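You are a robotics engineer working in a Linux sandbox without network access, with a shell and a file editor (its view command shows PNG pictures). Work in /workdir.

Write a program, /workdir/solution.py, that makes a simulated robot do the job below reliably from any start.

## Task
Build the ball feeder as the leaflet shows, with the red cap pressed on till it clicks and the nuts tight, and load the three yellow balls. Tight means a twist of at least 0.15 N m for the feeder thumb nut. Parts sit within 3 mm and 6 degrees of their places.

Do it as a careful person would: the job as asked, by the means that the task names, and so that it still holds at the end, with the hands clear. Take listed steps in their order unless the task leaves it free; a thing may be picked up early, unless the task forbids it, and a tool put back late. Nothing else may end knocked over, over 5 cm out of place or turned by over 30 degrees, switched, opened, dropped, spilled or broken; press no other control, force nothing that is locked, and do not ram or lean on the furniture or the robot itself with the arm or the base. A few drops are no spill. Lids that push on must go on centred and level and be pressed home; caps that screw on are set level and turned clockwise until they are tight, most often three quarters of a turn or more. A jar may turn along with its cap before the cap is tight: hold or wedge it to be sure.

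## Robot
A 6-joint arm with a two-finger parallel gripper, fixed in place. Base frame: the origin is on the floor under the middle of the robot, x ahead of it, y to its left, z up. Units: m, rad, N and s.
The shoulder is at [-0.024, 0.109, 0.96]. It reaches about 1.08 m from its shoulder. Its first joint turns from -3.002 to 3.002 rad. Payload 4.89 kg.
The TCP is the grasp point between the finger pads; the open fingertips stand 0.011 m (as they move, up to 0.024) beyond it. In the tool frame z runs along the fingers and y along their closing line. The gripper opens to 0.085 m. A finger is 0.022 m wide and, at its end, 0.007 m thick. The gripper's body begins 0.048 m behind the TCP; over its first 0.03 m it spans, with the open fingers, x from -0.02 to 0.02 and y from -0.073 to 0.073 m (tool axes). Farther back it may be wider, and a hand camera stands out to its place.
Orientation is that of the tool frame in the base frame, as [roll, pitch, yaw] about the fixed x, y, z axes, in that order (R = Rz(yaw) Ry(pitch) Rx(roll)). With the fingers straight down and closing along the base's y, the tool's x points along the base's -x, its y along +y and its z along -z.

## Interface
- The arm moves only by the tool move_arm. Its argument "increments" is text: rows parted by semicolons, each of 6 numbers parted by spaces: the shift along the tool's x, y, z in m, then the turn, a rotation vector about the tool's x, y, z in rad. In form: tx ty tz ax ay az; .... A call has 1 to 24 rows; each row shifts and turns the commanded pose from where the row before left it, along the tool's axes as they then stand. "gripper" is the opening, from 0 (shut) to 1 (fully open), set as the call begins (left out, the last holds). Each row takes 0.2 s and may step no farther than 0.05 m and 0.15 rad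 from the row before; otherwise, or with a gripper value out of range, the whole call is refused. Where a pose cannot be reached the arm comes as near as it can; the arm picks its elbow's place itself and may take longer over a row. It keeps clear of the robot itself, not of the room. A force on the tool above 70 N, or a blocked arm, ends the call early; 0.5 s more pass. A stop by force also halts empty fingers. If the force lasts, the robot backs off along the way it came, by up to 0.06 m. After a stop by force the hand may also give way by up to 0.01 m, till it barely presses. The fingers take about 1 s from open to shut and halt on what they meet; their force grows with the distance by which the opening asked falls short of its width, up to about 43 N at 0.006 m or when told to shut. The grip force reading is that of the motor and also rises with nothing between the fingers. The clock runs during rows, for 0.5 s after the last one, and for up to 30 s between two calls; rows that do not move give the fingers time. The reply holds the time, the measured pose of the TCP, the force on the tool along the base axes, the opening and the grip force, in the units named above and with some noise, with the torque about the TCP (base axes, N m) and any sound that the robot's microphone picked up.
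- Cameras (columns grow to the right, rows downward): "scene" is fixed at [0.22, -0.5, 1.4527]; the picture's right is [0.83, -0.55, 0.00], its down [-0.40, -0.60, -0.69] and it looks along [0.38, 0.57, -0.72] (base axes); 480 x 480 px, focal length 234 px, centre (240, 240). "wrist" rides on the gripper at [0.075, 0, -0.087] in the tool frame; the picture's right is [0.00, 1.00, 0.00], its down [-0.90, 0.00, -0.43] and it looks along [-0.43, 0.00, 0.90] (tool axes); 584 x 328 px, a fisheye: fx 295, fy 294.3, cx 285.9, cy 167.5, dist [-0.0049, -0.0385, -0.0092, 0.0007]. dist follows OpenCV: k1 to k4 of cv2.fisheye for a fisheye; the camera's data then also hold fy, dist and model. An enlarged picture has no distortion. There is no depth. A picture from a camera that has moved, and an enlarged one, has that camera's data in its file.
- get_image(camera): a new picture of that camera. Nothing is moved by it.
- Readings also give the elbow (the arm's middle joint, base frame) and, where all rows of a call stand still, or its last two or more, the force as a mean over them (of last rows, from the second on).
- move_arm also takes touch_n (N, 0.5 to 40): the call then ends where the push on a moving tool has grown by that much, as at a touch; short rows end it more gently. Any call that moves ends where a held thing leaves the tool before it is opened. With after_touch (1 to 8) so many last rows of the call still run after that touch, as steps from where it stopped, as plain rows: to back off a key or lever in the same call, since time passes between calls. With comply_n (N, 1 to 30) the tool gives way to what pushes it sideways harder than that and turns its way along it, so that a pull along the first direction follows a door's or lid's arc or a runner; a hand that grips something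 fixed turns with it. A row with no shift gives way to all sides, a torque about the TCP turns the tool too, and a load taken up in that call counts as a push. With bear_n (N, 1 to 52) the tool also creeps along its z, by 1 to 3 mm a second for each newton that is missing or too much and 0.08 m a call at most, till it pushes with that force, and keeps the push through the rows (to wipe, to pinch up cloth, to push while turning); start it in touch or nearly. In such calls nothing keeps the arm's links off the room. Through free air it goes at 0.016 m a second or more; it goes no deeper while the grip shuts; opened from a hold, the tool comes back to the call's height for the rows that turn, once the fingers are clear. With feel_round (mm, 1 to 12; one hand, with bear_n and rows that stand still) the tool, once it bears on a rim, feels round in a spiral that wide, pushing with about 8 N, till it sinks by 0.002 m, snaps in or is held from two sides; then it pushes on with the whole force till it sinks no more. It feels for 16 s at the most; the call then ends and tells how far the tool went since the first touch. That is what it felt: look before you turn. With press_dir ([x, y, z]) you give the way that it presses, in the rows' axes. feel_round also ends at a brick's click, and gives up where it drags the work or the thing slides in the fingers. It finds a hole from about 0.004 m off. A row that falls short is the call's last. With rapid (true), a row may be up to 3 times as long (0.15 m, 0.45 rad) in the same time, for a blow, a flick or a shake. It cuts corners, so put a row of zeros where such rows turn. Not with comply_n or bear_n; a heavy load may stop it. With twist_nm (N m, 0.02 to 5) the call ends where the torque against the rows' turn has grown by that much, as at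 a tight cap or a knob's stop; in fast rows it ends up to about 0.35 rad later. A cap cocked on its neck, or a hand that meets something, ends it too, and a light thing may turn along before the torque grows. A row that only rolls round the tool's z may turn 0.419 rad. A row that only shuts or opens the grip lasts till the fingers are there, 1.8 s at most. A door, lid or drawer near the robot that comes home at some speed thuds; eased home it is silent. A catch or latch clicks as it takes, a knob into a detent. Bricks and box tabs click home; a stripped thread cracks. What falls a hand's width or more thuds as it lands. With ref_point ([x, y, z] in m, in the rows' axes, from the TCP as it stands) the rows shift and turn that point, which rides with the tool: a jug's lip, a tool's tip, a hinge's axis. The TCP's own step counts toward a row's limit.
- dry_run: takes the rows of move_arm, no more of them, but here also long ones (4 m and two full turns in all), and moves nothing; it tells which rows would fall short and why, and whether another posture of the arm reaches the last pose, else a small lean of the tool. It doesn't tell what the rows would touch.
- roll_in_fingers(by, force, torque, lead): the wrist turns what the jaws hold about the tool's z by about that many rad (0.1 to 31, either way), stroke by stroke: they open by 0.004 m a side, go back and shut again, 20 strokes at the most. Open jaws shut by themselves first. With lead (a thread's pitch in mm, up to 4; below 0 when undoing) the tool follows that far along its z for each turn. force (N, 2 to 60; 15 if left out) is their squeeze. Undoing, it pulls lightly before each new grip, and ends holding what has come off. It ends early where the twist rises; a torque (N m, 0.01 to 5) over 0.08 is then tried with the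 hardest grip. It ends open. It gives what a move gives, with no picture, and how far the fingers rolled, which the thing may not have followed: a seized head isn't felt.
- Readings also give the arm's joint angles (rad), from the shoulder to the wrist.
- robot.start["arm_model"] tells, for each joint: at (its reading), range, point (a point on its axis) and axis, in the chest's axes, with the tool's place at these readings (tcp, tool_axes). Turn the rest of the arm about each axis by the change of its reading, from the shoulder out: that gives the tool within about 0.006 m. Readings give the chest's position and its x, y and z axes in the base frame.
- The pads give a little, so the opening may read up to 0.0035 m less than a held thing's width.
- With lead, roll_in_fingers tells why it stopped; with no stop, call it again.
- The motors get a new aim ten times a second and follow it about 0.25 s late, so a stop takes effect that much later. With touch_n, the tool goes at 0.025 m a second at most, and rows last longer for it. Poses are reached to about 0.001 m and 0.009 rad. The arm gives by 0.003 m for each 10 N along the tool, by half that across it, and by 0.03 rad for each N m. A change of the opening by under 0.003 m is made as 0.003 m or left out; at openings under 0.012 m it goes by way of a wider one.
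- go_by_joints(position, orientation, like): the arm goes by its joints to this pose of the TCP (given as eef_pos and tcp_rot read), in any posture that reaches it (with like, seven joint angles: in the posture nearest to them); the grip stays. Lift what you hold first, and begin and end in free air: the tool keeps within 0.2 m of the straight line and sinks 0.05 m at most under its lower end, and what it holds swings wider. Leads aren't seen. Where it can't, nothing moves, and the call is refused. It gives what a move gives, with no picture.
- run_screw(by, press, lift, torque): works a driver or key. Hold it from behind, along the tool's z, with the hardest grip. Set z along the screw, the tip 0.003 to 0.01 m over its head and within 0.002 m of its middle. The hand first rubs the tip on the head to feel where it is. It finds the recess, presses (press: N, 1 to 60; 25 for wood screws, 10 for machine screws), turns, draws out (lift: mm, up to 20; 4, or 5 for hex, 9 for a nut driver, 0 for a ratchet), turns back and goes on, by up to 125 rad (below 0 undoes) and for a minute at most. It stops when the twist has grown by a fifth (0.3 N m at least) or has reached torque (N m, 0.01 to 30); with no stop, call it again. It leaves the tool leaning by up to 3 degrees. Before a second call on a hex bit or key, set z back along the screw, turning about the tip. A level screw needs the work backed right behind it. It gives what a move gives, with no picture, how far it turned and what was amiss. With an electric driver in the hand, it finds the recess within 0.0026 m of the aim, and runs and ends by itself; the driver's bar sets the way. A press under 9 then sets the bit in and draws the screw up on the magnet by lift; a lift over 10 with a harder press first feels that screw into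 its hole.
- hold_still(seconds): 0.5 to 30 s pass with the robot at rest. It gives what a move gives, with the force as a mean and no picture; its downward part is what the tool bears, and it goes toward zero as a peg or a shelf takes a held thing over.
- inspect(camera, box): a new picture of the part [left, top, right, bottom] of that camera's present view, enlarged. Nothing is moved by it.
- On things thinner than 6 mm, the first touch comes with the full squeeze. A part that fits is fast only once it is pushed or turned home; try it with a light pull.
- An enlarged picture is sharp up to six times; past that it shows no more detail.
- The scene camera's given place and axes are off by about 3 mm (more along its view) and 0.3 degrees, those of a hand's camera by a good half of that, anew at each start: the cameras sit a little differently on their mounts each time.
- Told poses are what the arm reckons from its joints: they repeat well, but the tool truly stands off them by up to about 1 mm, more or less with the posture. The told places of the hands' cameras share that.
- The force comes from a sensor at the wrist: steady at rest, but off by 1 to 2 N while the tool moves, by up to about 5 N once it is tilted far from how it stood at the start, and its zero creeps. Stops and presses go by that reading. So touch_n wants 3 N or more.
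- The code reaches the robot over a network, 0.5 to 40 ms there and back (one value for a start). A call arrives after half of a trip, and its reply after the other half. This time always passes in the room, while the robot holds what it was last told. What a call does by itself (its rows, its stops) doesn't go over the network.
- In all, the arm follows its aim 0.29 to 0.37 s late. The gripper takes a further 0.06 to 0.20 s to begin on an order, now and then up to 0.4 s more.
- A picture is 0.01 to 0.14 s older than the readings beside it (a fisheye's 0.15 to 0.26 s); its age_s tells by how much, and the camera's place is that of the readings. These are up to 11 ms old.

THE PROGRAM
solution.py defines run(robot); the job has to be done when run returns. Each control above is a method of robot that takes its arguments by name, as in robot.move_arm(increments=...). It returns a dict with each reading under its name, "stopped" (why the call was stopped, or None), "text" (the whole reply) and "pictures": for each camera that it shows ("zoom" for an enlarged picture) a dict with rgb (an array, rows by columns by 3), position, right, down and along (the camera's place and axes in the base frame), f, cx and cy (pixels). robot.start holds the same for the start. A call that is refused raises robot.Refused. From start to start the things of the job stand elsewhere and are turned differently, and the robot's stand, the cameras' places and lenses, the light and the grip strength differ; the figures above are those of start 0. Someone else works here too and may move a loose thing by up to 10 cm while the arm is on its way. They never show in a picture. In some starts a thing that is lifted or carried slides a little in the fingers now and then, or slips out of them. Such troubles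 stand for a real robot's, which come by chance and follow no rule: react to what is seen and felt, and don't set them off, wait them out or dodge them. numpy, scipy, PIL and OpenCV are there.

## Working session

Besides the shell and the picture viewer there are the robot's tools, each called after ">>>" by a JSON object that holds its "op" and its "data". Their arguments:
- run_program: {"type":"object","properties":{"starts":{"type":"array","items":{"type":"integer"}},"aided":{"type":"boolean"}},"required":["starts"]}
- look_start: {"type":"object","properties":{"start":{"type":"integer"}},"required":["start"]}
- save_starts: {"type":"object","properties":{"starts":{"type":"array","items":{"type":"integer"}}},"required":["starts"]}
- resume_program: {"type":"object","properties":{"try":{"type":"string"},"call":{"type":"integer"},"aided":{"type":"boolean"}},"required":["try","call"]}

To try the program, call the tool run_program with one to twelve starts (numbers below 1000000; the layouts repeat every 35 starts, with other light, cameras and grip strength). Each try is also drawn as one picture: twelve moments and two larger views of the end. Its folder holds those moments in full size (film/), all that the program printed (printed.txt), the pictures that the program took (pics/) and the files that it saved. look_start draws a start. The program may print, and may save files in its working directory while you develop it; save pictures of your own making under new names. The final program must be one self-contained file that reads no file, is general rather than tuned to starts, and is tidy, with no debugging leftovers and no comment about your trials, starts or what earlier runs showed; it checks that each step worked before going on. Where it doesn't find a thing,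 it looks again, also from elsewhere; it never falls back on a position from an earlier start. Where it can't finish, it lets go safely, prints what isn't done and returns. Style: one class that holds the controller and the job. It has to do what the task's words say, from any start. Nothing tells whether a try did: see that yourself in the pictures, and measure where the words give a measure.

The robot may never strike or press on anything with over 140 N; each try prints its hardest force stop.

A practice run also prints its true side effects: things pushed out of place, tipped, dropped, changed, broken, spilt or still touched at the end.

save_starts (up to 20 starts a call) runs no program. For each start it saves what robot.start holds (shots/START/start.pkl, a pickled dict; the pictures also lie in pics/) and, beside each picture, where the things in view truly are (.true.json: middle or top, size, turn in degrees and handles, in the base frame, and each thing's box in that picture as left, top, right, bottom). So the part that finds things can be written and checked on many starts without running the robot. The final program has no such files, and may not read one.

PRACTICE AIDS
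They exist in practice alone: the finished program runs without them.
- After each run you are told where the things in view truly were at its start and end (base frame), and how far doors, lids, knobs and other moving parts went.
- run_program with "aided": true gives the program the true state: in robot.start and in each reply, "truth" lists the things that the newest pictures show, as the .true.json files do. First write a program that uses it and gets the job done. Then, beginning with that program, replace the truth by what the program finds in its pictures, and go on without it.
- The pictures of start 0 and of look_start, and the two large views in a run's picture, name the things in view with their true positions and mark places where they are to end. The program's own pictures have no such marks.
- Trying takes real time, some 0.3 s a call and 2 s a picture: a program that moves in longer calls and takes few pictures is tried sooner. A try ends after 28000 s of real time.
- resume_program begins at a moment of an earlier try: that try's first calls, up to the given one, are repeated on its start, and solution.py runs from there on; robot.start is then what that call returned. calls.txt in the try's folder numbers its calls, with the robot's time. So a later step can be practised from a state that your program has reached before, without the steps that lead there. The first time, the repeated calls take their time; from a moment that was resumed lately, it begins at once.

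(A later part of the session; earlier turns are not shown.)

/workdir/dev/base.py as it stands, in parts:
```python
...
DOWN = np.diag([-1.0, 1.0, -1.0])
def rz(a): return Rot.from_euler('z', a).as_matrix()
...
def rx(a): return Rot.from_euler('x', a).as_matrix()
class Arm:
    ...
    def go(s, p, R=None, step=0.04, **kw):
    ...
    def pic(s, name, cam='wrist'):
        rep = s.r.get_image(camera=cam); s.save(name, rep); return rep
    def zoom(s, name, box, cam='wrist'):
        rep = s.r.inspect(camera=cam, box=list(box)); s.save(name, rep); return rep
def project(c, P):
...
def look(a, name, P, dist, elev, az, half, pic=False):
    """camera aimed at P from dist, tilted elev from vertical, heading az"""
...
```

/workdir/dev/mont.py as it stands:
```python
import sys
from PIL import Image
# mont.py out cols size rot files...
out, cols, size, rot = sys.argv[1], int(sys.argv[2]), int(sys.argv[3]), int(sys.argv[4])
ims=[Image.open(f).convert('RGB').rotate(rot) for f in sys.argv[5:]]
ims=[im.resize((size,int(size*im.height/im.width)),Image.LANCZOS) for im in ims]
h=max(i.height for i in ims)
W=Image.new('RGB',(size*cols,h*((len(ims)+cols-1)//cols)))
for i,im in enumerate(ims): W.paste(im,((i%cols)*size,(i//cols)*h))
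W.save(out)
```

View /tmp/a.png

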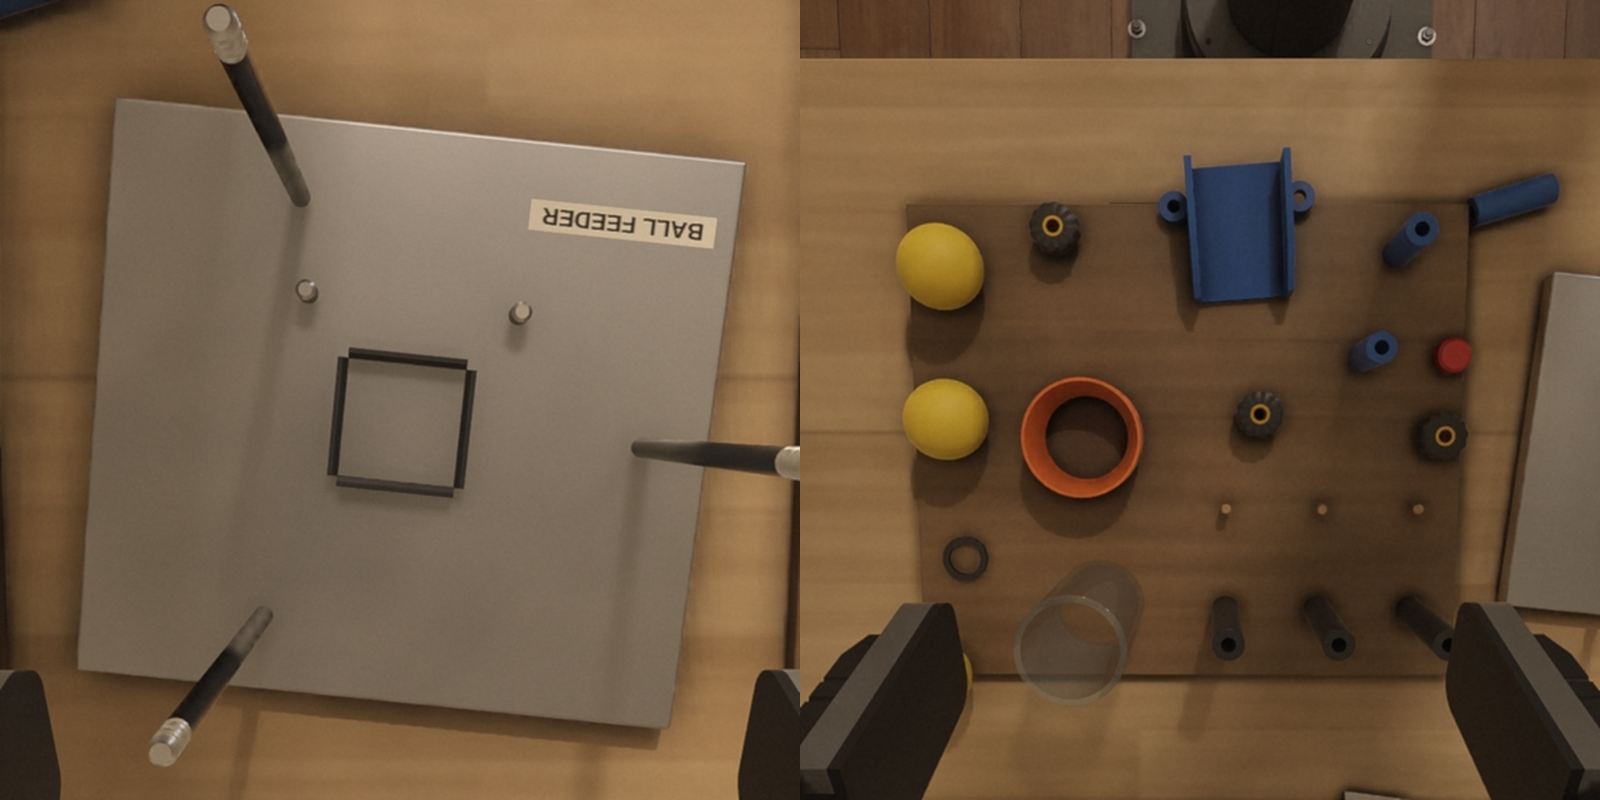

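View /tmp/b.png

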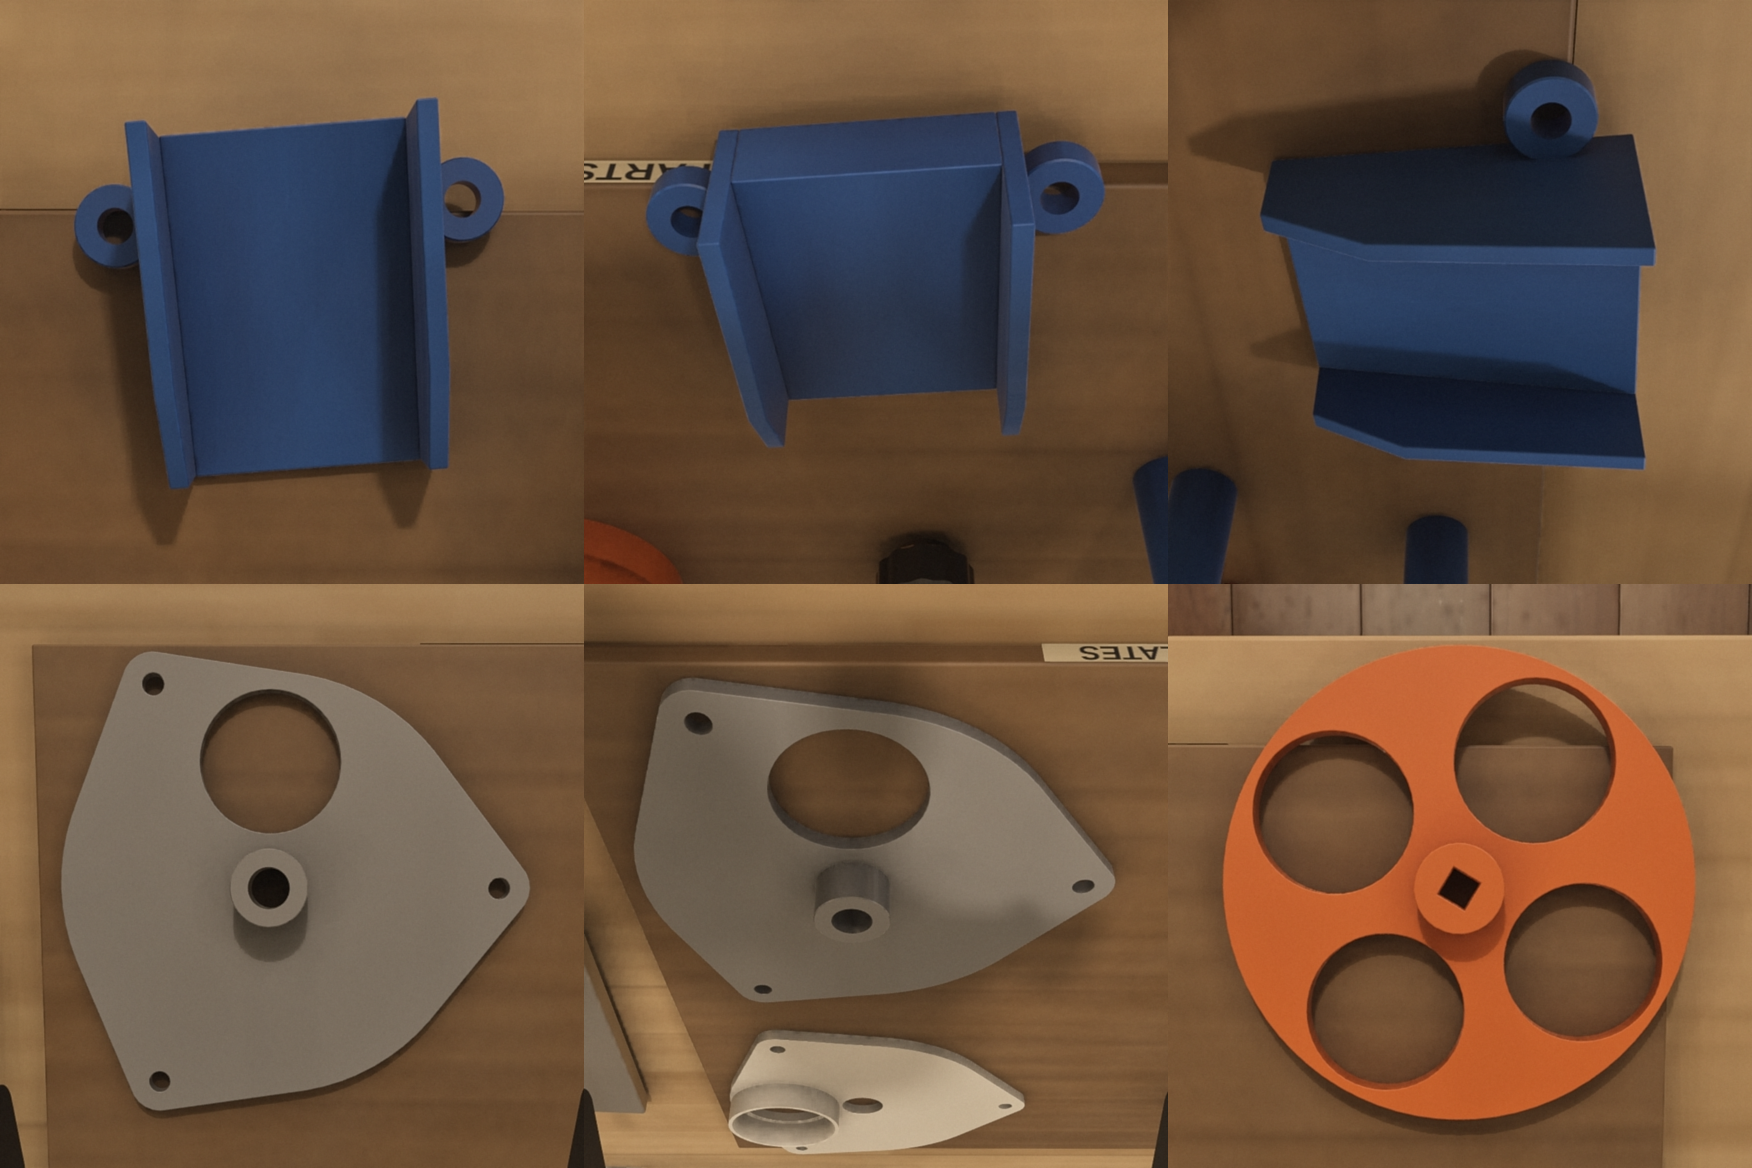

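View /tmp/c.png

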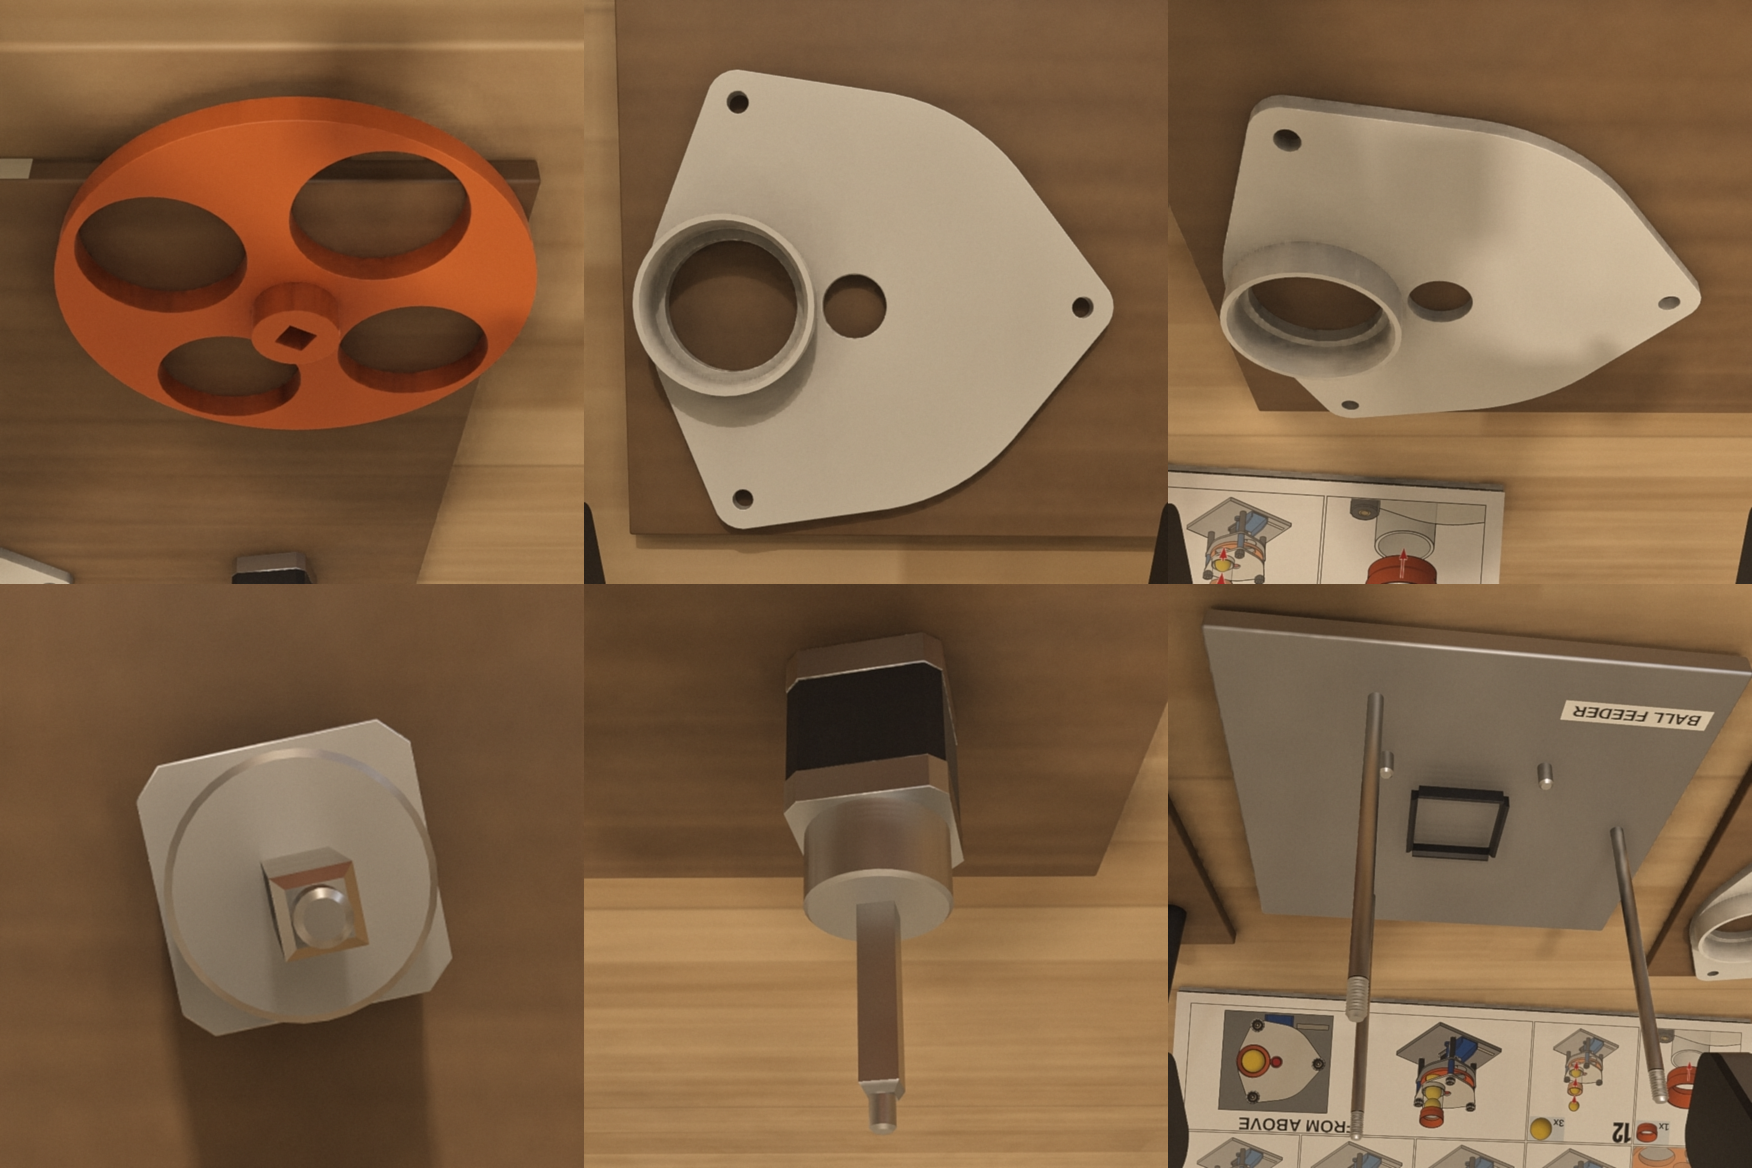

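```bash
cd /workdir; python3 - <<'E'
import json,pickle,numpy as np
for s in range(20):
    d=pickle.load(open(f'shots/{s}/start.pkl','rb'))
    P=np.array(d['arm_model']['point']);
    T={}
    for c in('scene','wrist'):
        for t in json.load(open(f'shots/{s}/pics/000_{c}.true.json'))['things']: T[(t['name'],tuple(t['centre']))]=t
    far=[(n[:12],round(np.hypot(c[0]-.06,c[1]),3)) for n,c in T if np.hypot(c[0]-.06,c[1])>0.86]
    odd=[(n,t['tilt'],t['foot_top_z'][0]) for (n,c),t in T.items() if t['tilt']!=0 or (abs(t['foot_top_z'][0]-.748)>.001 and n!='feeder base')]
    b=[t for (n,c),t in T.items() if n=='feeder base'][0]
    print(s,b['centre'][:2],b['yaw'],far,odd, 'wrist f',d['pictures']['wrist']['f'], np.round(np.array(d['arm_model']['tcp'])-P[6],3)[2])
E
cat > solution.py <<'E'
exec(open('/workdir/dev/base.py').read())
def run(robot):
    a = Arm(robot)
    a.go([0.5, 0.15, 1.08], DOWN)
    sc = robot.start['pictures']['scene']
    def side(name, yaw, g):
        P = np.array([0.35, -0.25, 1.25])
        d = P - sc['position']; az = math.atan2(d[1], d[0])
        R = Rot.from_rotvec(0.55 * np.array([-math.sin(az), math.cos(az), 0])).as_matrix() @ rz(az + yaw) @ DOWN
        a.go(P + 0.08 * R[:, 2], R, gripper=g); robot.hold_still(seconds=1)
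        u, v = project(sc, P)
        a.zoom(name, [int(u - 85), max(0, int(v - 85)), int(u + 85), int(v + 85)], 'scene')
        print(a.last['text'])
    side('g0', 0, 1); side('g1', 0, 0.3); side('g2', -1.57, 0.3)
    a.go([0.5, -0.1, 1.08], DOWN, gripper=1)
    look(a, 'nut', [0.582, -0.088, 0.756], 0.16, 0, 0, 0.026)
    look(a, 'nut2', [0.582, -0.088, 0.756], 0.2, 1.0, 0, 0.033)
    look(a, 'cap', [0.555, 0.005, 0.756], 0.16, 0, 0, 0.026)
    look(a, 'cap2', [0.555, 0.005, 0.756], 0.2, 1.0, 0.6, 0.033)
    look(a, 'collar', [0.593, -0.172, 0.765], 0.2, 0, 0, 0.04)
    look(a, 'collar2', [0.593, -0.172, 0.765], 0.2, 0.9, 0, 0.04)
    look(a, 'tube', [0.683, -0.168, 0.79], 0.22, 0, 0, 0.04)
    look(a, 'tube2', [0.683, -0.168, 0.79], 0.22, 0.72, 0, 0.06)
    look(a, 'long', [0.686, -0.05, 0.79], 0.22, 0.72, 0, 0.04)
E

```

```text
0 [0.605, 0.154] -96.0 [] [('short spacer', 90, 0.737)] wrist f 295.0 -0.142
1 [0.668, 0.15] -90.0 [] [('short spacer', 90, 0.737), ('feeder tube', 90, 0.734)] wrist f 295.0 -0.142
2 [0.617, 0.15] -93.0 [] [] wrist f 295.0 -0.142
3 [0.683, 0.107] -88.0 [('gear motor', np.float64(0.884))] [('short spacer', 90, 0.737)] wrist f 295.0 -0.142
4 [0.584, 0.203] -90.0 [] [] wrist f 295.0 -0.142
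5 [0.636, 0.255] -87.0 [('gear motor', np.float64(0.892))] [('short spacer', 0, 0.74)] wrist f 295.0 -0.142
6 [0.762, 0.144] -95.0 [('gear motor', np.float64(0.924))] [] wrist f 295.0 -0.142
7 [0.718, 0.25] -90.0 [('gear motor', np.float64(0.985)), ('top deck', np.float64(0.87))] [('short spacer', 63, 0.738)] wrist f 295.0 -0.142
8 [0.757, 0.199] -11.0 [('gear motor', np.float64(0.914))] [] wrist f 295.0 -0.142
9 [0.788, 0.209] -90.0 [('gear motor', np.float64(0.936)), ('top deck', np.float64(0.885))] [('feeder tube', 12, 0.739)] wrist f 295.0 -0.142
10 [0.653, 0.109] 4.0 [] [('short spacer', 90, 0.737)] wrist f 295.0 -0.142
11 [0.622, 0.214] -178.0 [('gear motor', np.float64(0.893))] [('feeder tube', 11, 0.738)] wrist f 295.0 -0.142
12 [0.659, 0.097] -13.0 [] [('feeder tube', 12, 0.739)] wrist f 295.0 -0.142
13 [0.793, 0.152] -91.0 [('gear motor', np.float64(0.941)), ('top deck', np.float64(0.861))] [] wrist f 295.0 -0.142
14 [0.723, 0.196] -90.0 [('gear motor', np.float64(0.958))] [('ball chute', 17, 0.74)] wrist f 295.0 -0.142
15 [0.738, 0.204] -94.0 [('gear motor', np.float64(0.939))] [] wrist f 295.0 -0.142
16 [0.666, 0.238] 1.0 [('gear motor', np.float64(0.866))] [('feeder ball', 40, 0.735), ('feeder tube', 13, 0.738)] wrist f 295.0 -0.142
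17 [0.784, 0.154] -84.0 [('gear motor', np.float64(0.927)), ('top deck', np.float64(0.866))] [('feeder tube', 12, 0.738)] wrist f 295.0 -0.142
18 [0.723, 0.155] -92.0 [('gear motor', np.float64(0.936)), ('top deck', np.float64(0.869))] [] wrist f 295.0 -0.142
19 [0.604, 0.153] 173.0 [] [] wrist f 295.0 -0.142
```

>>> {"op": "run_program", "data": {"starts": [0]}}

```text
start 0: the program ran to its end; ended at 44 s after 38 calls; force stops 0; side effects: none; picture: runs/007_start0/film.png
truly, at the start (base frame, m): feeder base middle [0.605, 0.154, 0.809], turned -96.0 degrees; gear motor middle [0.678, 0.539, 0.801], turned -78.0 degrees; ball chute middle [0.491, -0.094, 0.764], turned 94.0 degrees; lower deck middle [0.508, 0.365, 0.757], turned -90.0 degrees; pocket disc middle [0.47, 0.55, 0.757], turned 149.0 degrees; top deck middle [0.688, 0.364, 0.756], turned -90.0 degrees; long spacer middle [0.686, 0.0, 0.779], turned -90.0 degrees; short spacer middle [0.498, -0.012, 0.769], turned 150.0 degrees; feeder ball middle [0.51, -0.24, 0.768], turned -90.0 degrees; long spacer middle [0.686, -0.05, 0.779], turned -90.0 degrees; short spacer middle [0.471, 0.047, 0.747], turned -164.0 degrees; feeder ball middle [0.584, -0.24, 0.768], turned -90.0 degrees; long spacer middle [0.686, -0.1, 0.779], turned -90.0 degrees; short spacer middle [0.551, -0.029, 0.769], turned 43.0 degrees; feeder ball middle [0.718, -0.253, 0.768], turned 44.0 degrees; feeder tube middle [0.683, -0.168, 0.788], turned -90.0 degrees
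truly, at the end (base frame, m): feeder base middle [0.605, 0.154, 0.809], turned -96.0 degrees; gear motor middle [0.678, 0.539, 0.801], turned -78.0 degrees; ball chute middle [0.491, -0.094, 0.764], turned 94.0 degrees; lower deck middle [0.508, 0.365, 0.757], turned -90.0 degrees; top deck middle [0.688, 0.364, 0.756], turned -90.0 degrees; long spacer middle [0.686, 0.0, 0.779], turned -90.0 degrees; short spacer middle [0.498, -0.012, 0.769], turned 150.0 degrees; feeder ball middle [0.51, -0.24, 0.768], turned -90.0 degrees; long spacer middle [0.686, -0.05, 0.779], turned -90.0 degrees; short spacer middle [0.471, 0.047, 0.747], turned -164.0 degrees; feeder ball middle [0.584, -0.24, 0.768], turned -90.0 degrees; long spacer middle [0.686, -0.1, 0.779], turned -90.0 degrees; short spacer middle [0.551, -0.029, 0.769], turned 43.0 degrees; feeder ball middle [0.718, -0.253, 0.768], turned 44.0 degrees; feeder tube middle [0.683, -0.168, 0.788], turned -90.0 degrees; loading collar middle [0.593, -0.172, 0.761], turned -90.0 degrees
t: 5.4
eef_pos: [0.33, -0.2873, 1.1818]
tcp_rot: [-3.14, -0.546, -2.049]
force: [0.0, 0.1, 0.1]
ft_torque: [0.0, -0.03, -0.01]
opening: 0.0851
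gripper_force: 0.1
joint angles: [-0.86, -0.342, 0.0, 1.897, 1.778, 2.073, -2.011]
elbow: [-0.0279, 0.1129, 1.3598]
joints allow a turn about the tool's z of: [5.061, -1.047]
chest position: [0.0, 0.0001, 0.96]
chest axes: [[1.0, -0.0001, 0.0], [0.0001, 1.0, 0.0], [0.0, 0.0, 1.0]]
t: 8.5
eef_pos: [0.3303, -0.2874, 1.1817]
tcp_rot: [-3.14, -0.548, -2.049]
force: [-0.4, -0.1, -0.3]
mean force: [-0.24, -0.13, -0.32]
ft_torque: [0.01, -0.06, 0.01]
opening: 0.0259
gripper_force: 0.1
joint angles: [-0.859, -0.342, 0.0, 1.899, 1.78, 2.075, -2.009]
elbow: [-0.0279, 0.1129, 1.3598]
joints allow a turn about the tool's z of: [5.061, -1.047]
chest position: [0.0, 0.0001, 0.96]
chest axes: [[1.0, 0.0, 0.0], [0.0, 1.0, 0.0], [0.0, 0.0, 1.0]]
t: 13.0
eef_pos: [0.3302, -0.2874, 1.1817]
tcp_rot: [-2.593, 0.003, 2.661]
force: [-0.7, -0.2, -0.3]
ft_torque: [0.03, -0.09, 0.02]
opening: 0.0259
gripper_force: 0.1
joint angles: [-0.859, -0.342, 0.0, 1.899, 1.782, 2.075, -0.436]
elbow: [-0.0279, 0.1129, 1.3598]
joints allow a turn about the tool's z of: [3.491, -2.618]
chest position: [0.0, 0.0001, 0.96]
chest axes: [[1.0, 0.0, 0.0], [0.0, 1.0, 0.0], [0.0, 0.0, 1.0]]
```

```bash
cd /workdir; d=$(ls -d runs/* | tail -1); echo $d; python3 dev/mont.py /tmp/a.png 4 480 0 $(ls $d/pics/*zoom.png)
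```

```text
runs/007_start0
```

View /tmp/a.png

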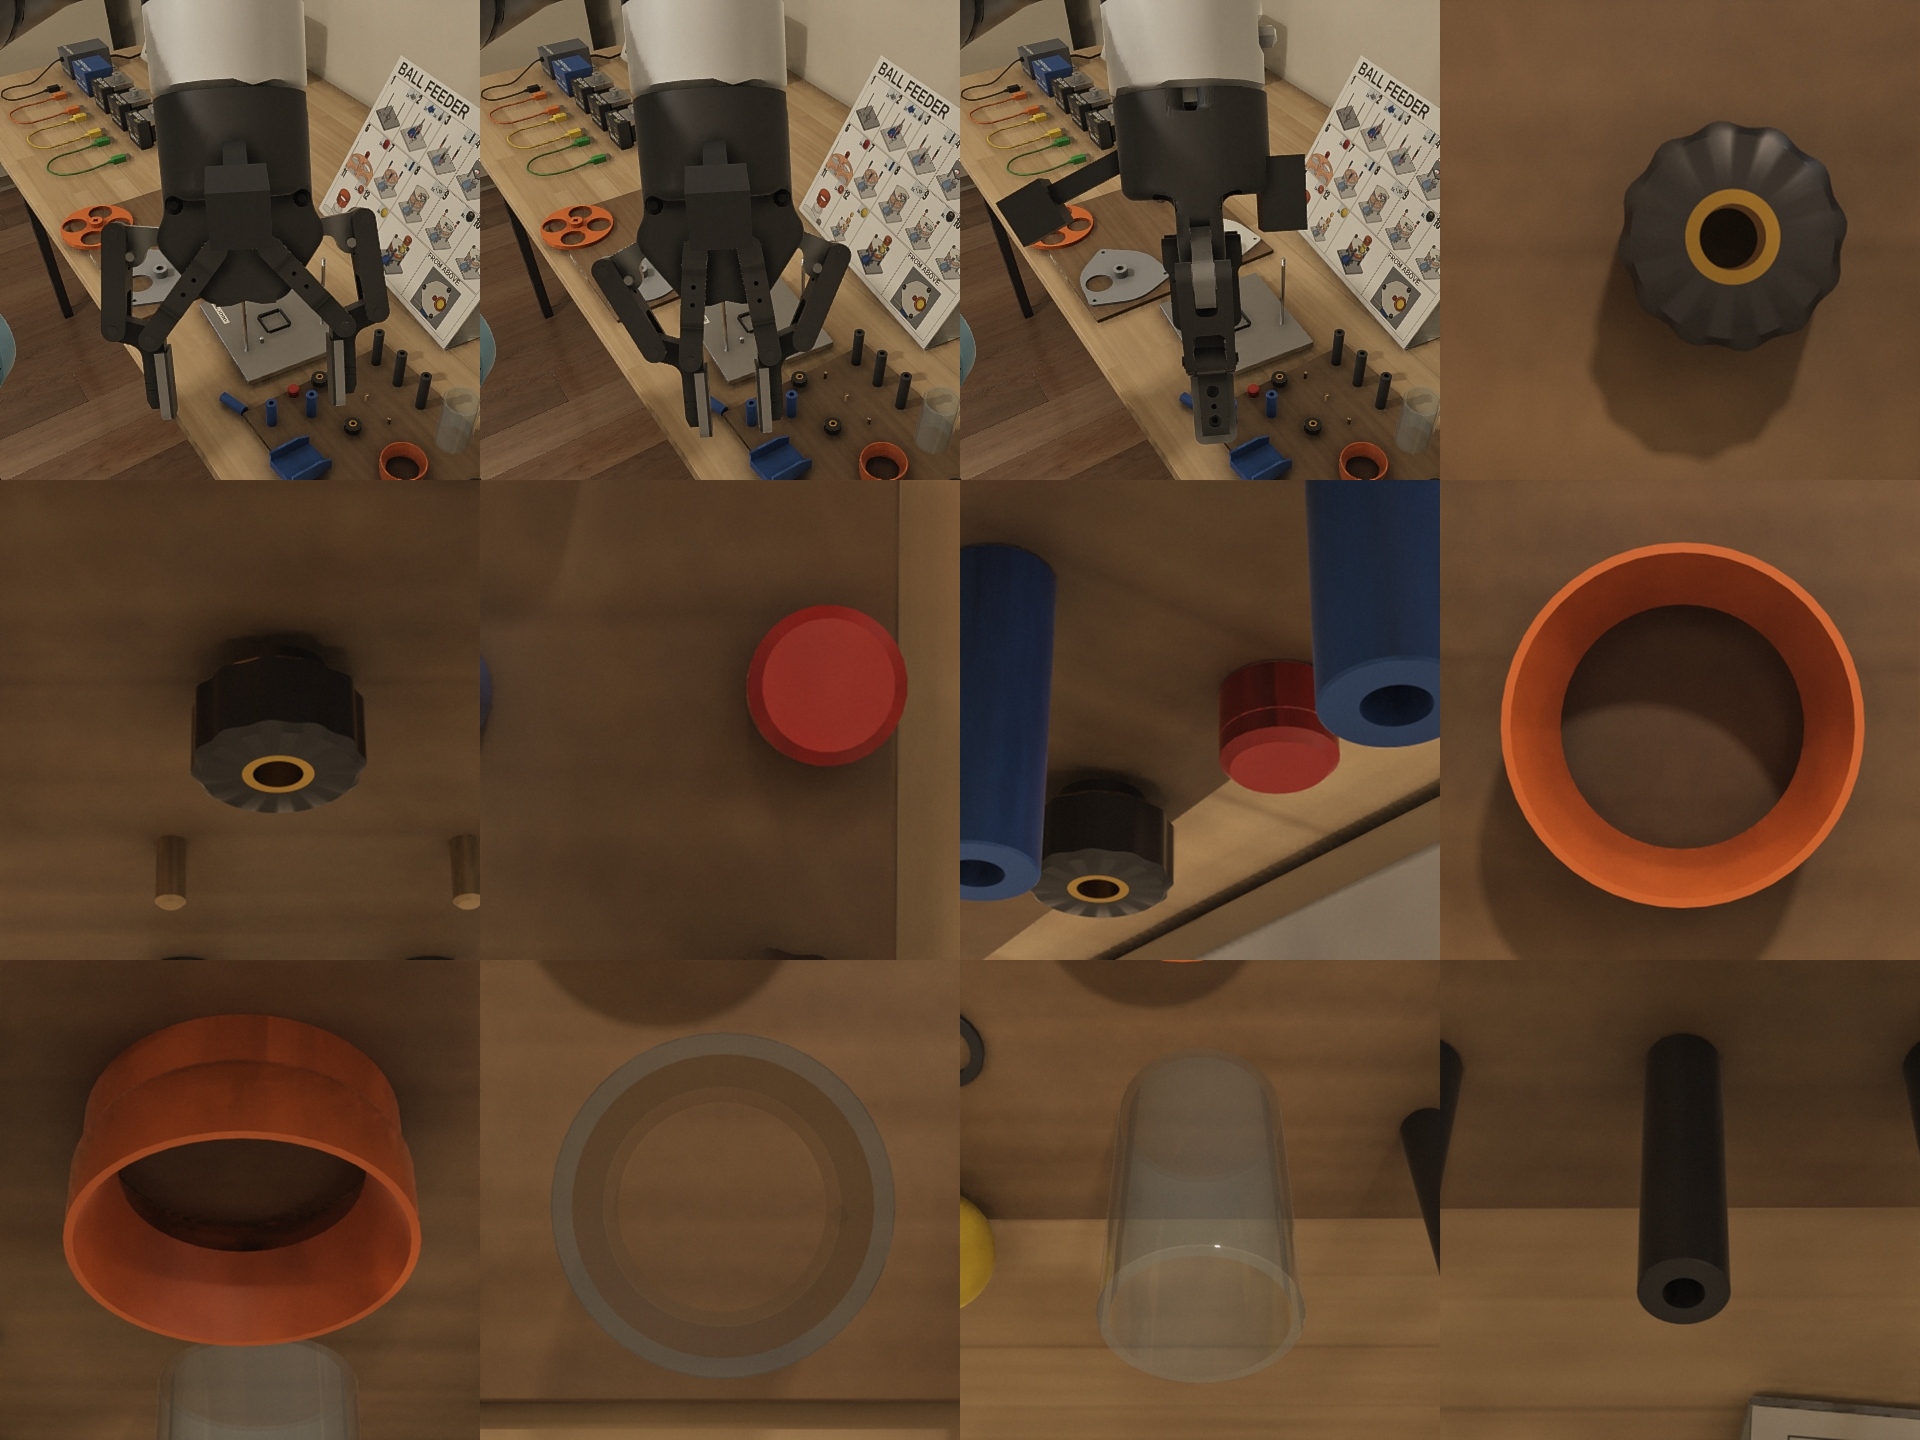

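```bash
cd /workdir
cat > solution.py <<'E'
exec(open('/workdir/dev/base.py').read())
def run(robot):
    a = Arm(robot)
    def err(tag):
        r = a.last
        print(tag, r['t'], np.round(1000 * (np.array(r['eef_pos']) - a.p), 1), np.round(1000 * Rot.from_matrix(Rot.from_euler('xyz', r['tcp_rot']).as_matrix() @ a.R.T).as_rotvec(), 1), r['force'], r['ft_torque'])
    def still(n=2):
        a.last = robot.move_arm(increments=';'.join(['0 0 0 0 0 0'] * n))
    a.go([0.55, 0.15, 1.0], DOWN); err('go')
    for i in range(3): still(); err('still')
    for d in (0.0002, 0.0002, 0.0005, -0.0005, -0.0003, 0.001):
        a.go(a.p + [d, d, d]); err('d%g' % d)
    for d in (0.002, 0.002, -0.004):
        a.go(a.p, rx(d) @ rz(d) @ a.R); err('r%g' % d)
    a.go([0.8, 0.3, 1.0], DOWN); err('far'); still(); err('still')
    a.go([0.8, 0.3, 0.95], DOWN); err('down'); still(); err('still')
    B = np.array([0.605, 0.154, 0.75])
    k = 0
    for yaw, z, off in [(0, 1.0, 0.05), (1.57, 1.0, 0.05), (2.8, 1.0, 0.05), (-1.57, 1.0, 0.05), (-2.6, 0.95, 0.0), (0, 0.93, 0.0)]:
        if yaw == -1.57: a.go(a.p, DOWN)
        R = rz(yaw) @ DOWN
        a.go(np.r_[B[:2], z] - off * R[:, 0], R); err('view'); still(); err('still')
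        c = a.pic('w%d' % k)['pictures']['wrist']
        uv = project(c, B + [[.1, .1, 0], [-.1, .1, 0], [.1, -.1, 0], [-.1, -.1, 0]])
        lo, hi = uv.min(0), uv.max(0)
        a.zoom('cal%d' % k, [int(lo[0]), max(0, int(lo[1])), int(hi[0]), min(328, int(hi[1]))]); k += 1
    for box in ([280, 0, 320, 20], [0, 0, 584, 328], [250, -20, 347, 77], [250.5, 10.2, 347.4, 107.7], [500, 200, 584, 328]):
        try:
            r = robot.inspect(camera='wrist', box=box); z = r['pictures']['zoom']; print(box, r['text'], z['rgb'].shape, z['f'], z['cx'], z['cy'], z['along'])
        except robot.Refused as e: print(box, 'refused', e)
    print(robot.dry_run(increments='-0.42 0 0 0 0 0'))
E

```

```text
(no output)
```

>>> {"op": "run_program", "data": {"starts": [0]}}

```text
start 0: the program ran to its end; ended at 46 s after 48 calls; force stops 0; side effects: none; picture: runs/008_start0/film.png
truly, at the start (base frame, m): feeder base middle [0.605, 0.154, 0.809], turned -96.0 degrees; gear motor middle [0.678, 0.539, 0.801], turned -78.0 degrees; ball chute middle [0.491, -0.094, 0.764], turned 94.0 degrees; lower deck middle [0.508, 0.365, 0.757], turned -90.0 degrees; pocket disc middle [0.47, 0.55, 0.757], turned 149.0 degrees; top deck middle [0.688, 0.364, 0.756], turned -90.0 degrees; long spacer middle [0.686, 0.0, 0.779], turned -90.0 degrees; short spacer middle [0.498, -0.012, 0.769], turned 150.0 degrees; feeder ball middle [0.51, -0.24, 0.768], turned -90.0 degrees; long spacer middle [0.686, -0.05, 0.779], turned -90.0 degrees; short spacer middle [0.471, 0.047, 0.747], turned -164.0 degrees; feeder ball middle [0.584, -0.24, 0.768], turned -90.0 degrees; long spacer middle [0.686, -0.1, 0.779], turned -90.0 degrees; short spacer middle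 [0.551, -0.029, 0.769], turned 43.0 degrees; feeder ball middle [0.718, -0.253, 0.768], turned 44.0 degrees; feeder tube middle [0.683, -0.168, 0.788], turned -90.0 degrees
truly, at the end (base frame, m): feeder base middle [0.605, 0.154, 0.809], turned -96.0 degrees; gear motor middle [0.678, 0.539, 0.801], turned -78.0 degrees; ball chute middle [0.491, -0.094, 0.764], turned 94.0 degrees; lower deck middle [0.508, 0.365, 0.757], turned -90.0 degrees; pocket disc middle [0.47, 0.55, 0.757], turned 149.0 degrees; top deck middle [0.688, 0.364, 0.756], turned -90.0 degrees; long spacer middle [0.686, 0.0, 0.779], turned -90.0 degrees; short spacer middle [0.498, -0.012, 0.769], turned 150.0 degrees; feeder ball middle [0.51, -0.24, 0.768], turned -90.0 degrees; long spacer middle [0.686, -0.05, 0.779], turned -90.0 degrees; short spacer middle [0.471, 0.047, 0.747], turned -164.0 degrees; feeder ball middle [0.584, -0.24, 0.768], turned -90.0 degrees; long spacer middle [0.686, -0.1, 0.779], turned -90.0 degrees; short spacer middle [0.551, -0.029, 0.769], turned 43.0 degrees; feeder ball middle [0.718, -0.253, 0.768], turned 44.0 degrees; feeder tube middle [0.683, -0.168, 0.788], turned -90.0 degrees
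0.07, -0.02, 0.0]
r0.002 11.1 [-0.3 -0.3 -0.3] [-1.4  0.  -0.4] [0.1, 0.4, 0.1] [-0.06, 0.0, 0.0]
r0.002 11.9 [-0.3 -0.3 -0.3] [-3.4  0.  -2.4] [0.2, 0.3, 0.3] [-0.04, 0.02, 0.01]
r-0.004 12.7 [-0.3 -0.2 -0.3] [0.6 0.  1.6] [-0.3, 0.2, 0.2] [-0.04, -0.05, 0.0]
far 14.9 [-0.8 -0.4  0.2] [-1.6  2.   1.6] [0.2, 0.5, 0.0] [-0.07, 0.03, 0.02]
still 15.9 [-0.7 -0.7 -0.2] [0.6 0.  1.6] [0.0, 0.3, 0.3] [-0.07, 0.01, 0.01]
down 16.9 [-0.3 -0.7  0.1] [0.6 0.  1.6] [-0.2, 0.5, 0.5] [-0.06, -0.03, 0.0]
still 17.9 [-0.4 -0.7  0.4] [0.6 0.  1.6] [0.2, 0.4, 0.6] [-0.05, 0.01, 0.01]
view 19.7 [-1.2 -0.2  0.3] [ 1.6 -3.   1.6] [-0.2, 0.3, 0.4] [-0.04, -0.02, 0.0]
still 20.7 [-0.5  0.4 -0.1] [-0.6 -0.   1.6] [0.4, 0.5, -0.2] [-0.06, 0.03, 0.01]
view 23.7 [ 0.2  0.4 -0.3] [ 0.  -3.6  6.6] [0.4, -0.1, 0.2] [0.03, 0.05, -0.01]
still 24.7 [ 0.3  0.2 -0.2] [ 2.  -3.6  2.6] [0.4, -0.2, 0.4] [0.03, 0.05, -0.01]
view 27.2 [ 0.1 -0.  -0.4] [ 0.8 -2.4  3.6] [0.7, 0.2, 0.4] [-0.04, 0.08, 0.02]
still 28.2 [-0.3  0.3 -0.2] [ 0.8 -2.4  3.6] [0.6, 0.4, 0.4] [-0.06, 0.09, 0.02]
view 35.9 [ 0.3 -0.   0.1] [-0.   1.6  2.4] [0.0, 0.5, 0.5] [-0.1, 0.01, 0.02]
still 36.9 [0.3 0.1 0.1] [-0.   1.6  2.4] [0.2, 0.5, 0.3] [-0.09, 0.04, 0.01]
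view 39.1 [-0.7 -0.2 -0.1] [-2.9  1.8 -2.6] [0.2, 0.3, 0.4] [-0.02, 0.03, 0.03]
still 40.1 [-0.7 -0.3  0.1] [-2.4  0.9 -0.6] [0.2, 0.4, 0.6] [-0.04, 0.03, 0.03]
view 44.5 [ 0.  -0.3 -0.6] [ 3.6 -2.  -0.6] [0.3, 0.3, 0.5] [-0.05, 0.04, 0.01]
still 45.5 [ 0.  -0.3 -0.5] [ 3.6 -2.  -1.6] [0.0, 0.4, 0.5] [-0.07, 0.0, 0.01]
[280, 0, 320, 20] 7.39 times; it has an f, cx and cy of its own (584, 584, 3) 2178.6 173.0 1597.6 [ 4.337e-01  6.000e-04 -9.011e-01]
[0, 0, 584, 328] 0.46 times; it has an f, cx and cy of its own (584, 584, 3) 136.1 291.8 291.8 [ 4.337e-01  6.000e-04 -9.011e-01]
[250, -20, 347, 77] refused -20 is not a number from 0 to 328
[250.5, 10.2, 347.4, 107.7] 4.94 times; it has an f, cx and cy of its own (584, 584, 3) 1457.5 217.5 884.0 [ 4.337e-01  6.000e-04 -9.011e-01]
[500, 200, 584, 328] 0.99 times; it has an f, cx and cy of its own (584, 584, 3) 291.2 -40.7 -40.7 [ 4.337e-01  6.000e-04 -9.011e-01]
{'stopped': None, 'text': 'would fall short: row 1 (row 1: joint 3 at its end (1 is at the shoulder); short by 0.078 m and 0.0 rad; no clear posture reaches the last pose from here)', 'would fall short': 'row 1 (row 1: joint 3 at its end (1 is at the shoulder); short by 0.078 m and 0.0 rad; no clear posture reaches the last pose from here)', 'pictures': {}}
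```

```bash
cd /workdir; d=$(ls -d runs/* | tail -1); echo $d; head -32 $d/printed.txt
```

```text
runs/008_start0
go 2.4 [ 0.2 -0.3 -0.6] [1.6 2.  1.6] [-0.3, 0.5, 0.4] [-0.08, -0.06, 0.03]
still 3.4 [ 0.1 -0.2 -0.5] [0.6 0.  1.6] [-0.3, 0.2, 0.4] [-0.04, -0.06, 0.03]
still 4.4 [ 0.1 -0.2 -0.5] [0.6 0.  1.6] [-0.2, 0.6, 0.5] [-0.09, -0.03, 0.02]
still 5.4 [ 0.1 -0.2 -0.5] [0.6 0.  1.6] [-0.2, 0.3, 0.5] [-0.06, -0.04, 0.02]
d0.0002 6.2 [-0.1 -0.4 -0.7] [0.6 0.  1.6] [-0.3, 0.5, 0.4] [-0.08, -0.05, 0.02]
d0.0002 7.0 [-0.3 -0.6 -0.9] [0.6 0.  1.6] [-0.3, 0.4, 0.3] [-0.07, -0.05, 0.02]
d0.0005 7.8 [-0.2  0.  -0.5] [0.6 0.  1.6] [-0.2, 0.5, 0.5] [-0.05, -0.03, 0.0]
d-0.0005 8.7 [0.2 0.5 0. ] [0.6 0.  1.6] [-0.2, 0.2, 0.3] [-0.02, -0.03, 0.01]
d-0.0003 9.4 [ 0.  -0.3 -0.7] [0.6 0.  1.6] [-0.1, 0.5, 0.3] [-0.07, 0.0, 0.01]
d0.001 10.2 [-0.3 -0.2 -0.2] [0.6 0.  1.6] [-0.1, 0.4, 0.1] [-0.07, -0.02, 0.0]
r0.002 11.1 [-0.3 -0.3 -0.3] [-1.4  0.  -0.4] [0.1, 0.4, 0.1] [-0.06, 0.0, 0.0]
r0.002 11.9 [-0.3 -0.3 -0.3] [-3.4  0.  -2.4] [0.2, 0.3, 0.3] [-0.04, 0.02, 0.01]
r-0.004 12.7 [-0.3 -0.2 -0.3] [0.6 0.  1.6] [-0.3, 0.2, 0.2] [-0.04, -0.05, 0.0]
far 14.9 [-0.8 -0.4  0.2] [-1.6  2.   1.6] [0.2, 0.5, 0.0] [-0.07, 0.03, 0.02]
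still 15.9 [-0.7 -0.7 -0.2] [0.6 0.  1.6] [0.0, 0.3, 0.3] [-0.07, 0.01, 0.01]
down 16.9 [-0.3 -0.7  0.1] [0.6 0.  1.6] [-0.2, 0.5, 0.5] [-0.06, -0.03, 0.0]
still 17.9 [-0.4 -0.7  0.4] [0.6 0.  1.6] [0.2, 0.4, 0.6] [-0.05, 0.01, 0.01]
view 19.7 [-1.2 -0.2  0.3] [ 1.6 -3.   1.6] [-0.2, 0.3, 0.4] [-0.04, -0.02, 0.0]
still 20.7 [-0.5  0.4 -0.1] [-0.6 -0.   1.6] [0.4, 0.5, -0.2] [-0.06, 0.03, 0.01]
view 23.7 [ 0.2  0.4 -0.3] [ 0.  -3.6  6.6] [0.4, -0.1, 0.2] [0.03, 0.05, -0.01]
still 24.7 [ 0.3  0.2 -0.2] [ 2.  -3.6  2.6] [0.4, -0.2, 0.4] [0.03, 0.05, -0.01]
view 27.2 [ 0.1 -0.  -0.4] [ 0.8 -2.4  3.6] [0.7, 0.2, 0.4] [-0.04, 0.08, 0.02]
still 28.2 [-0.3  0.3 -0.2] [ 0.8 -2.4  3.6] [0.6, 0.4, 0.4] [-0.06, 0.09, 0.02]
view 35.9 [ 0.3 -0.   0.1] [-0.   1.6  2.4] [0.0, 0.5, 0.5] [-0.1, 0.01, 0.02]
still 36.9 [0.3 0.1 0.1] [-0.   1.6  2.4] [0.2, 0.5, 0.3] [-0.09, 0.04, 0.01]
view 39.1 [-0.7 -0.2 -0.1] [-2.9  1.8 -2.6] [0.2, 0.3, 0.4] [-0.02, 0.03, 0.03]
still 40.1 [-0.7 -0.3  0.1] [-2.4  0.9 -0.6] [0.2, 0.4, 0.6] [-0.04, 0.03, 0.03]
view 44.5 [ 0.  -0.3 -0.6] [ 3.6 -2.  -0.6] [0.3, 0.3, 0.5] [-0.05, 0.04, 0.01]
still 45.5 [ 0.  -0.3 -0.5] [ 3.6 -2.  -1.6] [0.0, 0.4, 0.5] [-0.07, 0.0, 0.01]
[280, 0, 320, 20] 7.39 times; it has an f, cx and cy of its own (584, 584, 3) 2178.6 173.0 1597.6 [ 4.337e-01  6.000e-04 -9.011e-01]
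[0, 0, 584, 328] 0.46 times; it has an f, cx and cy of its own (584, 584, 3) 136.1 291.8 291.8 [ 4.337e-01  6.000e-04 -9.011e-01]
[250, -20, 347, 77] refused -20 is not a number from 0 to 328
```

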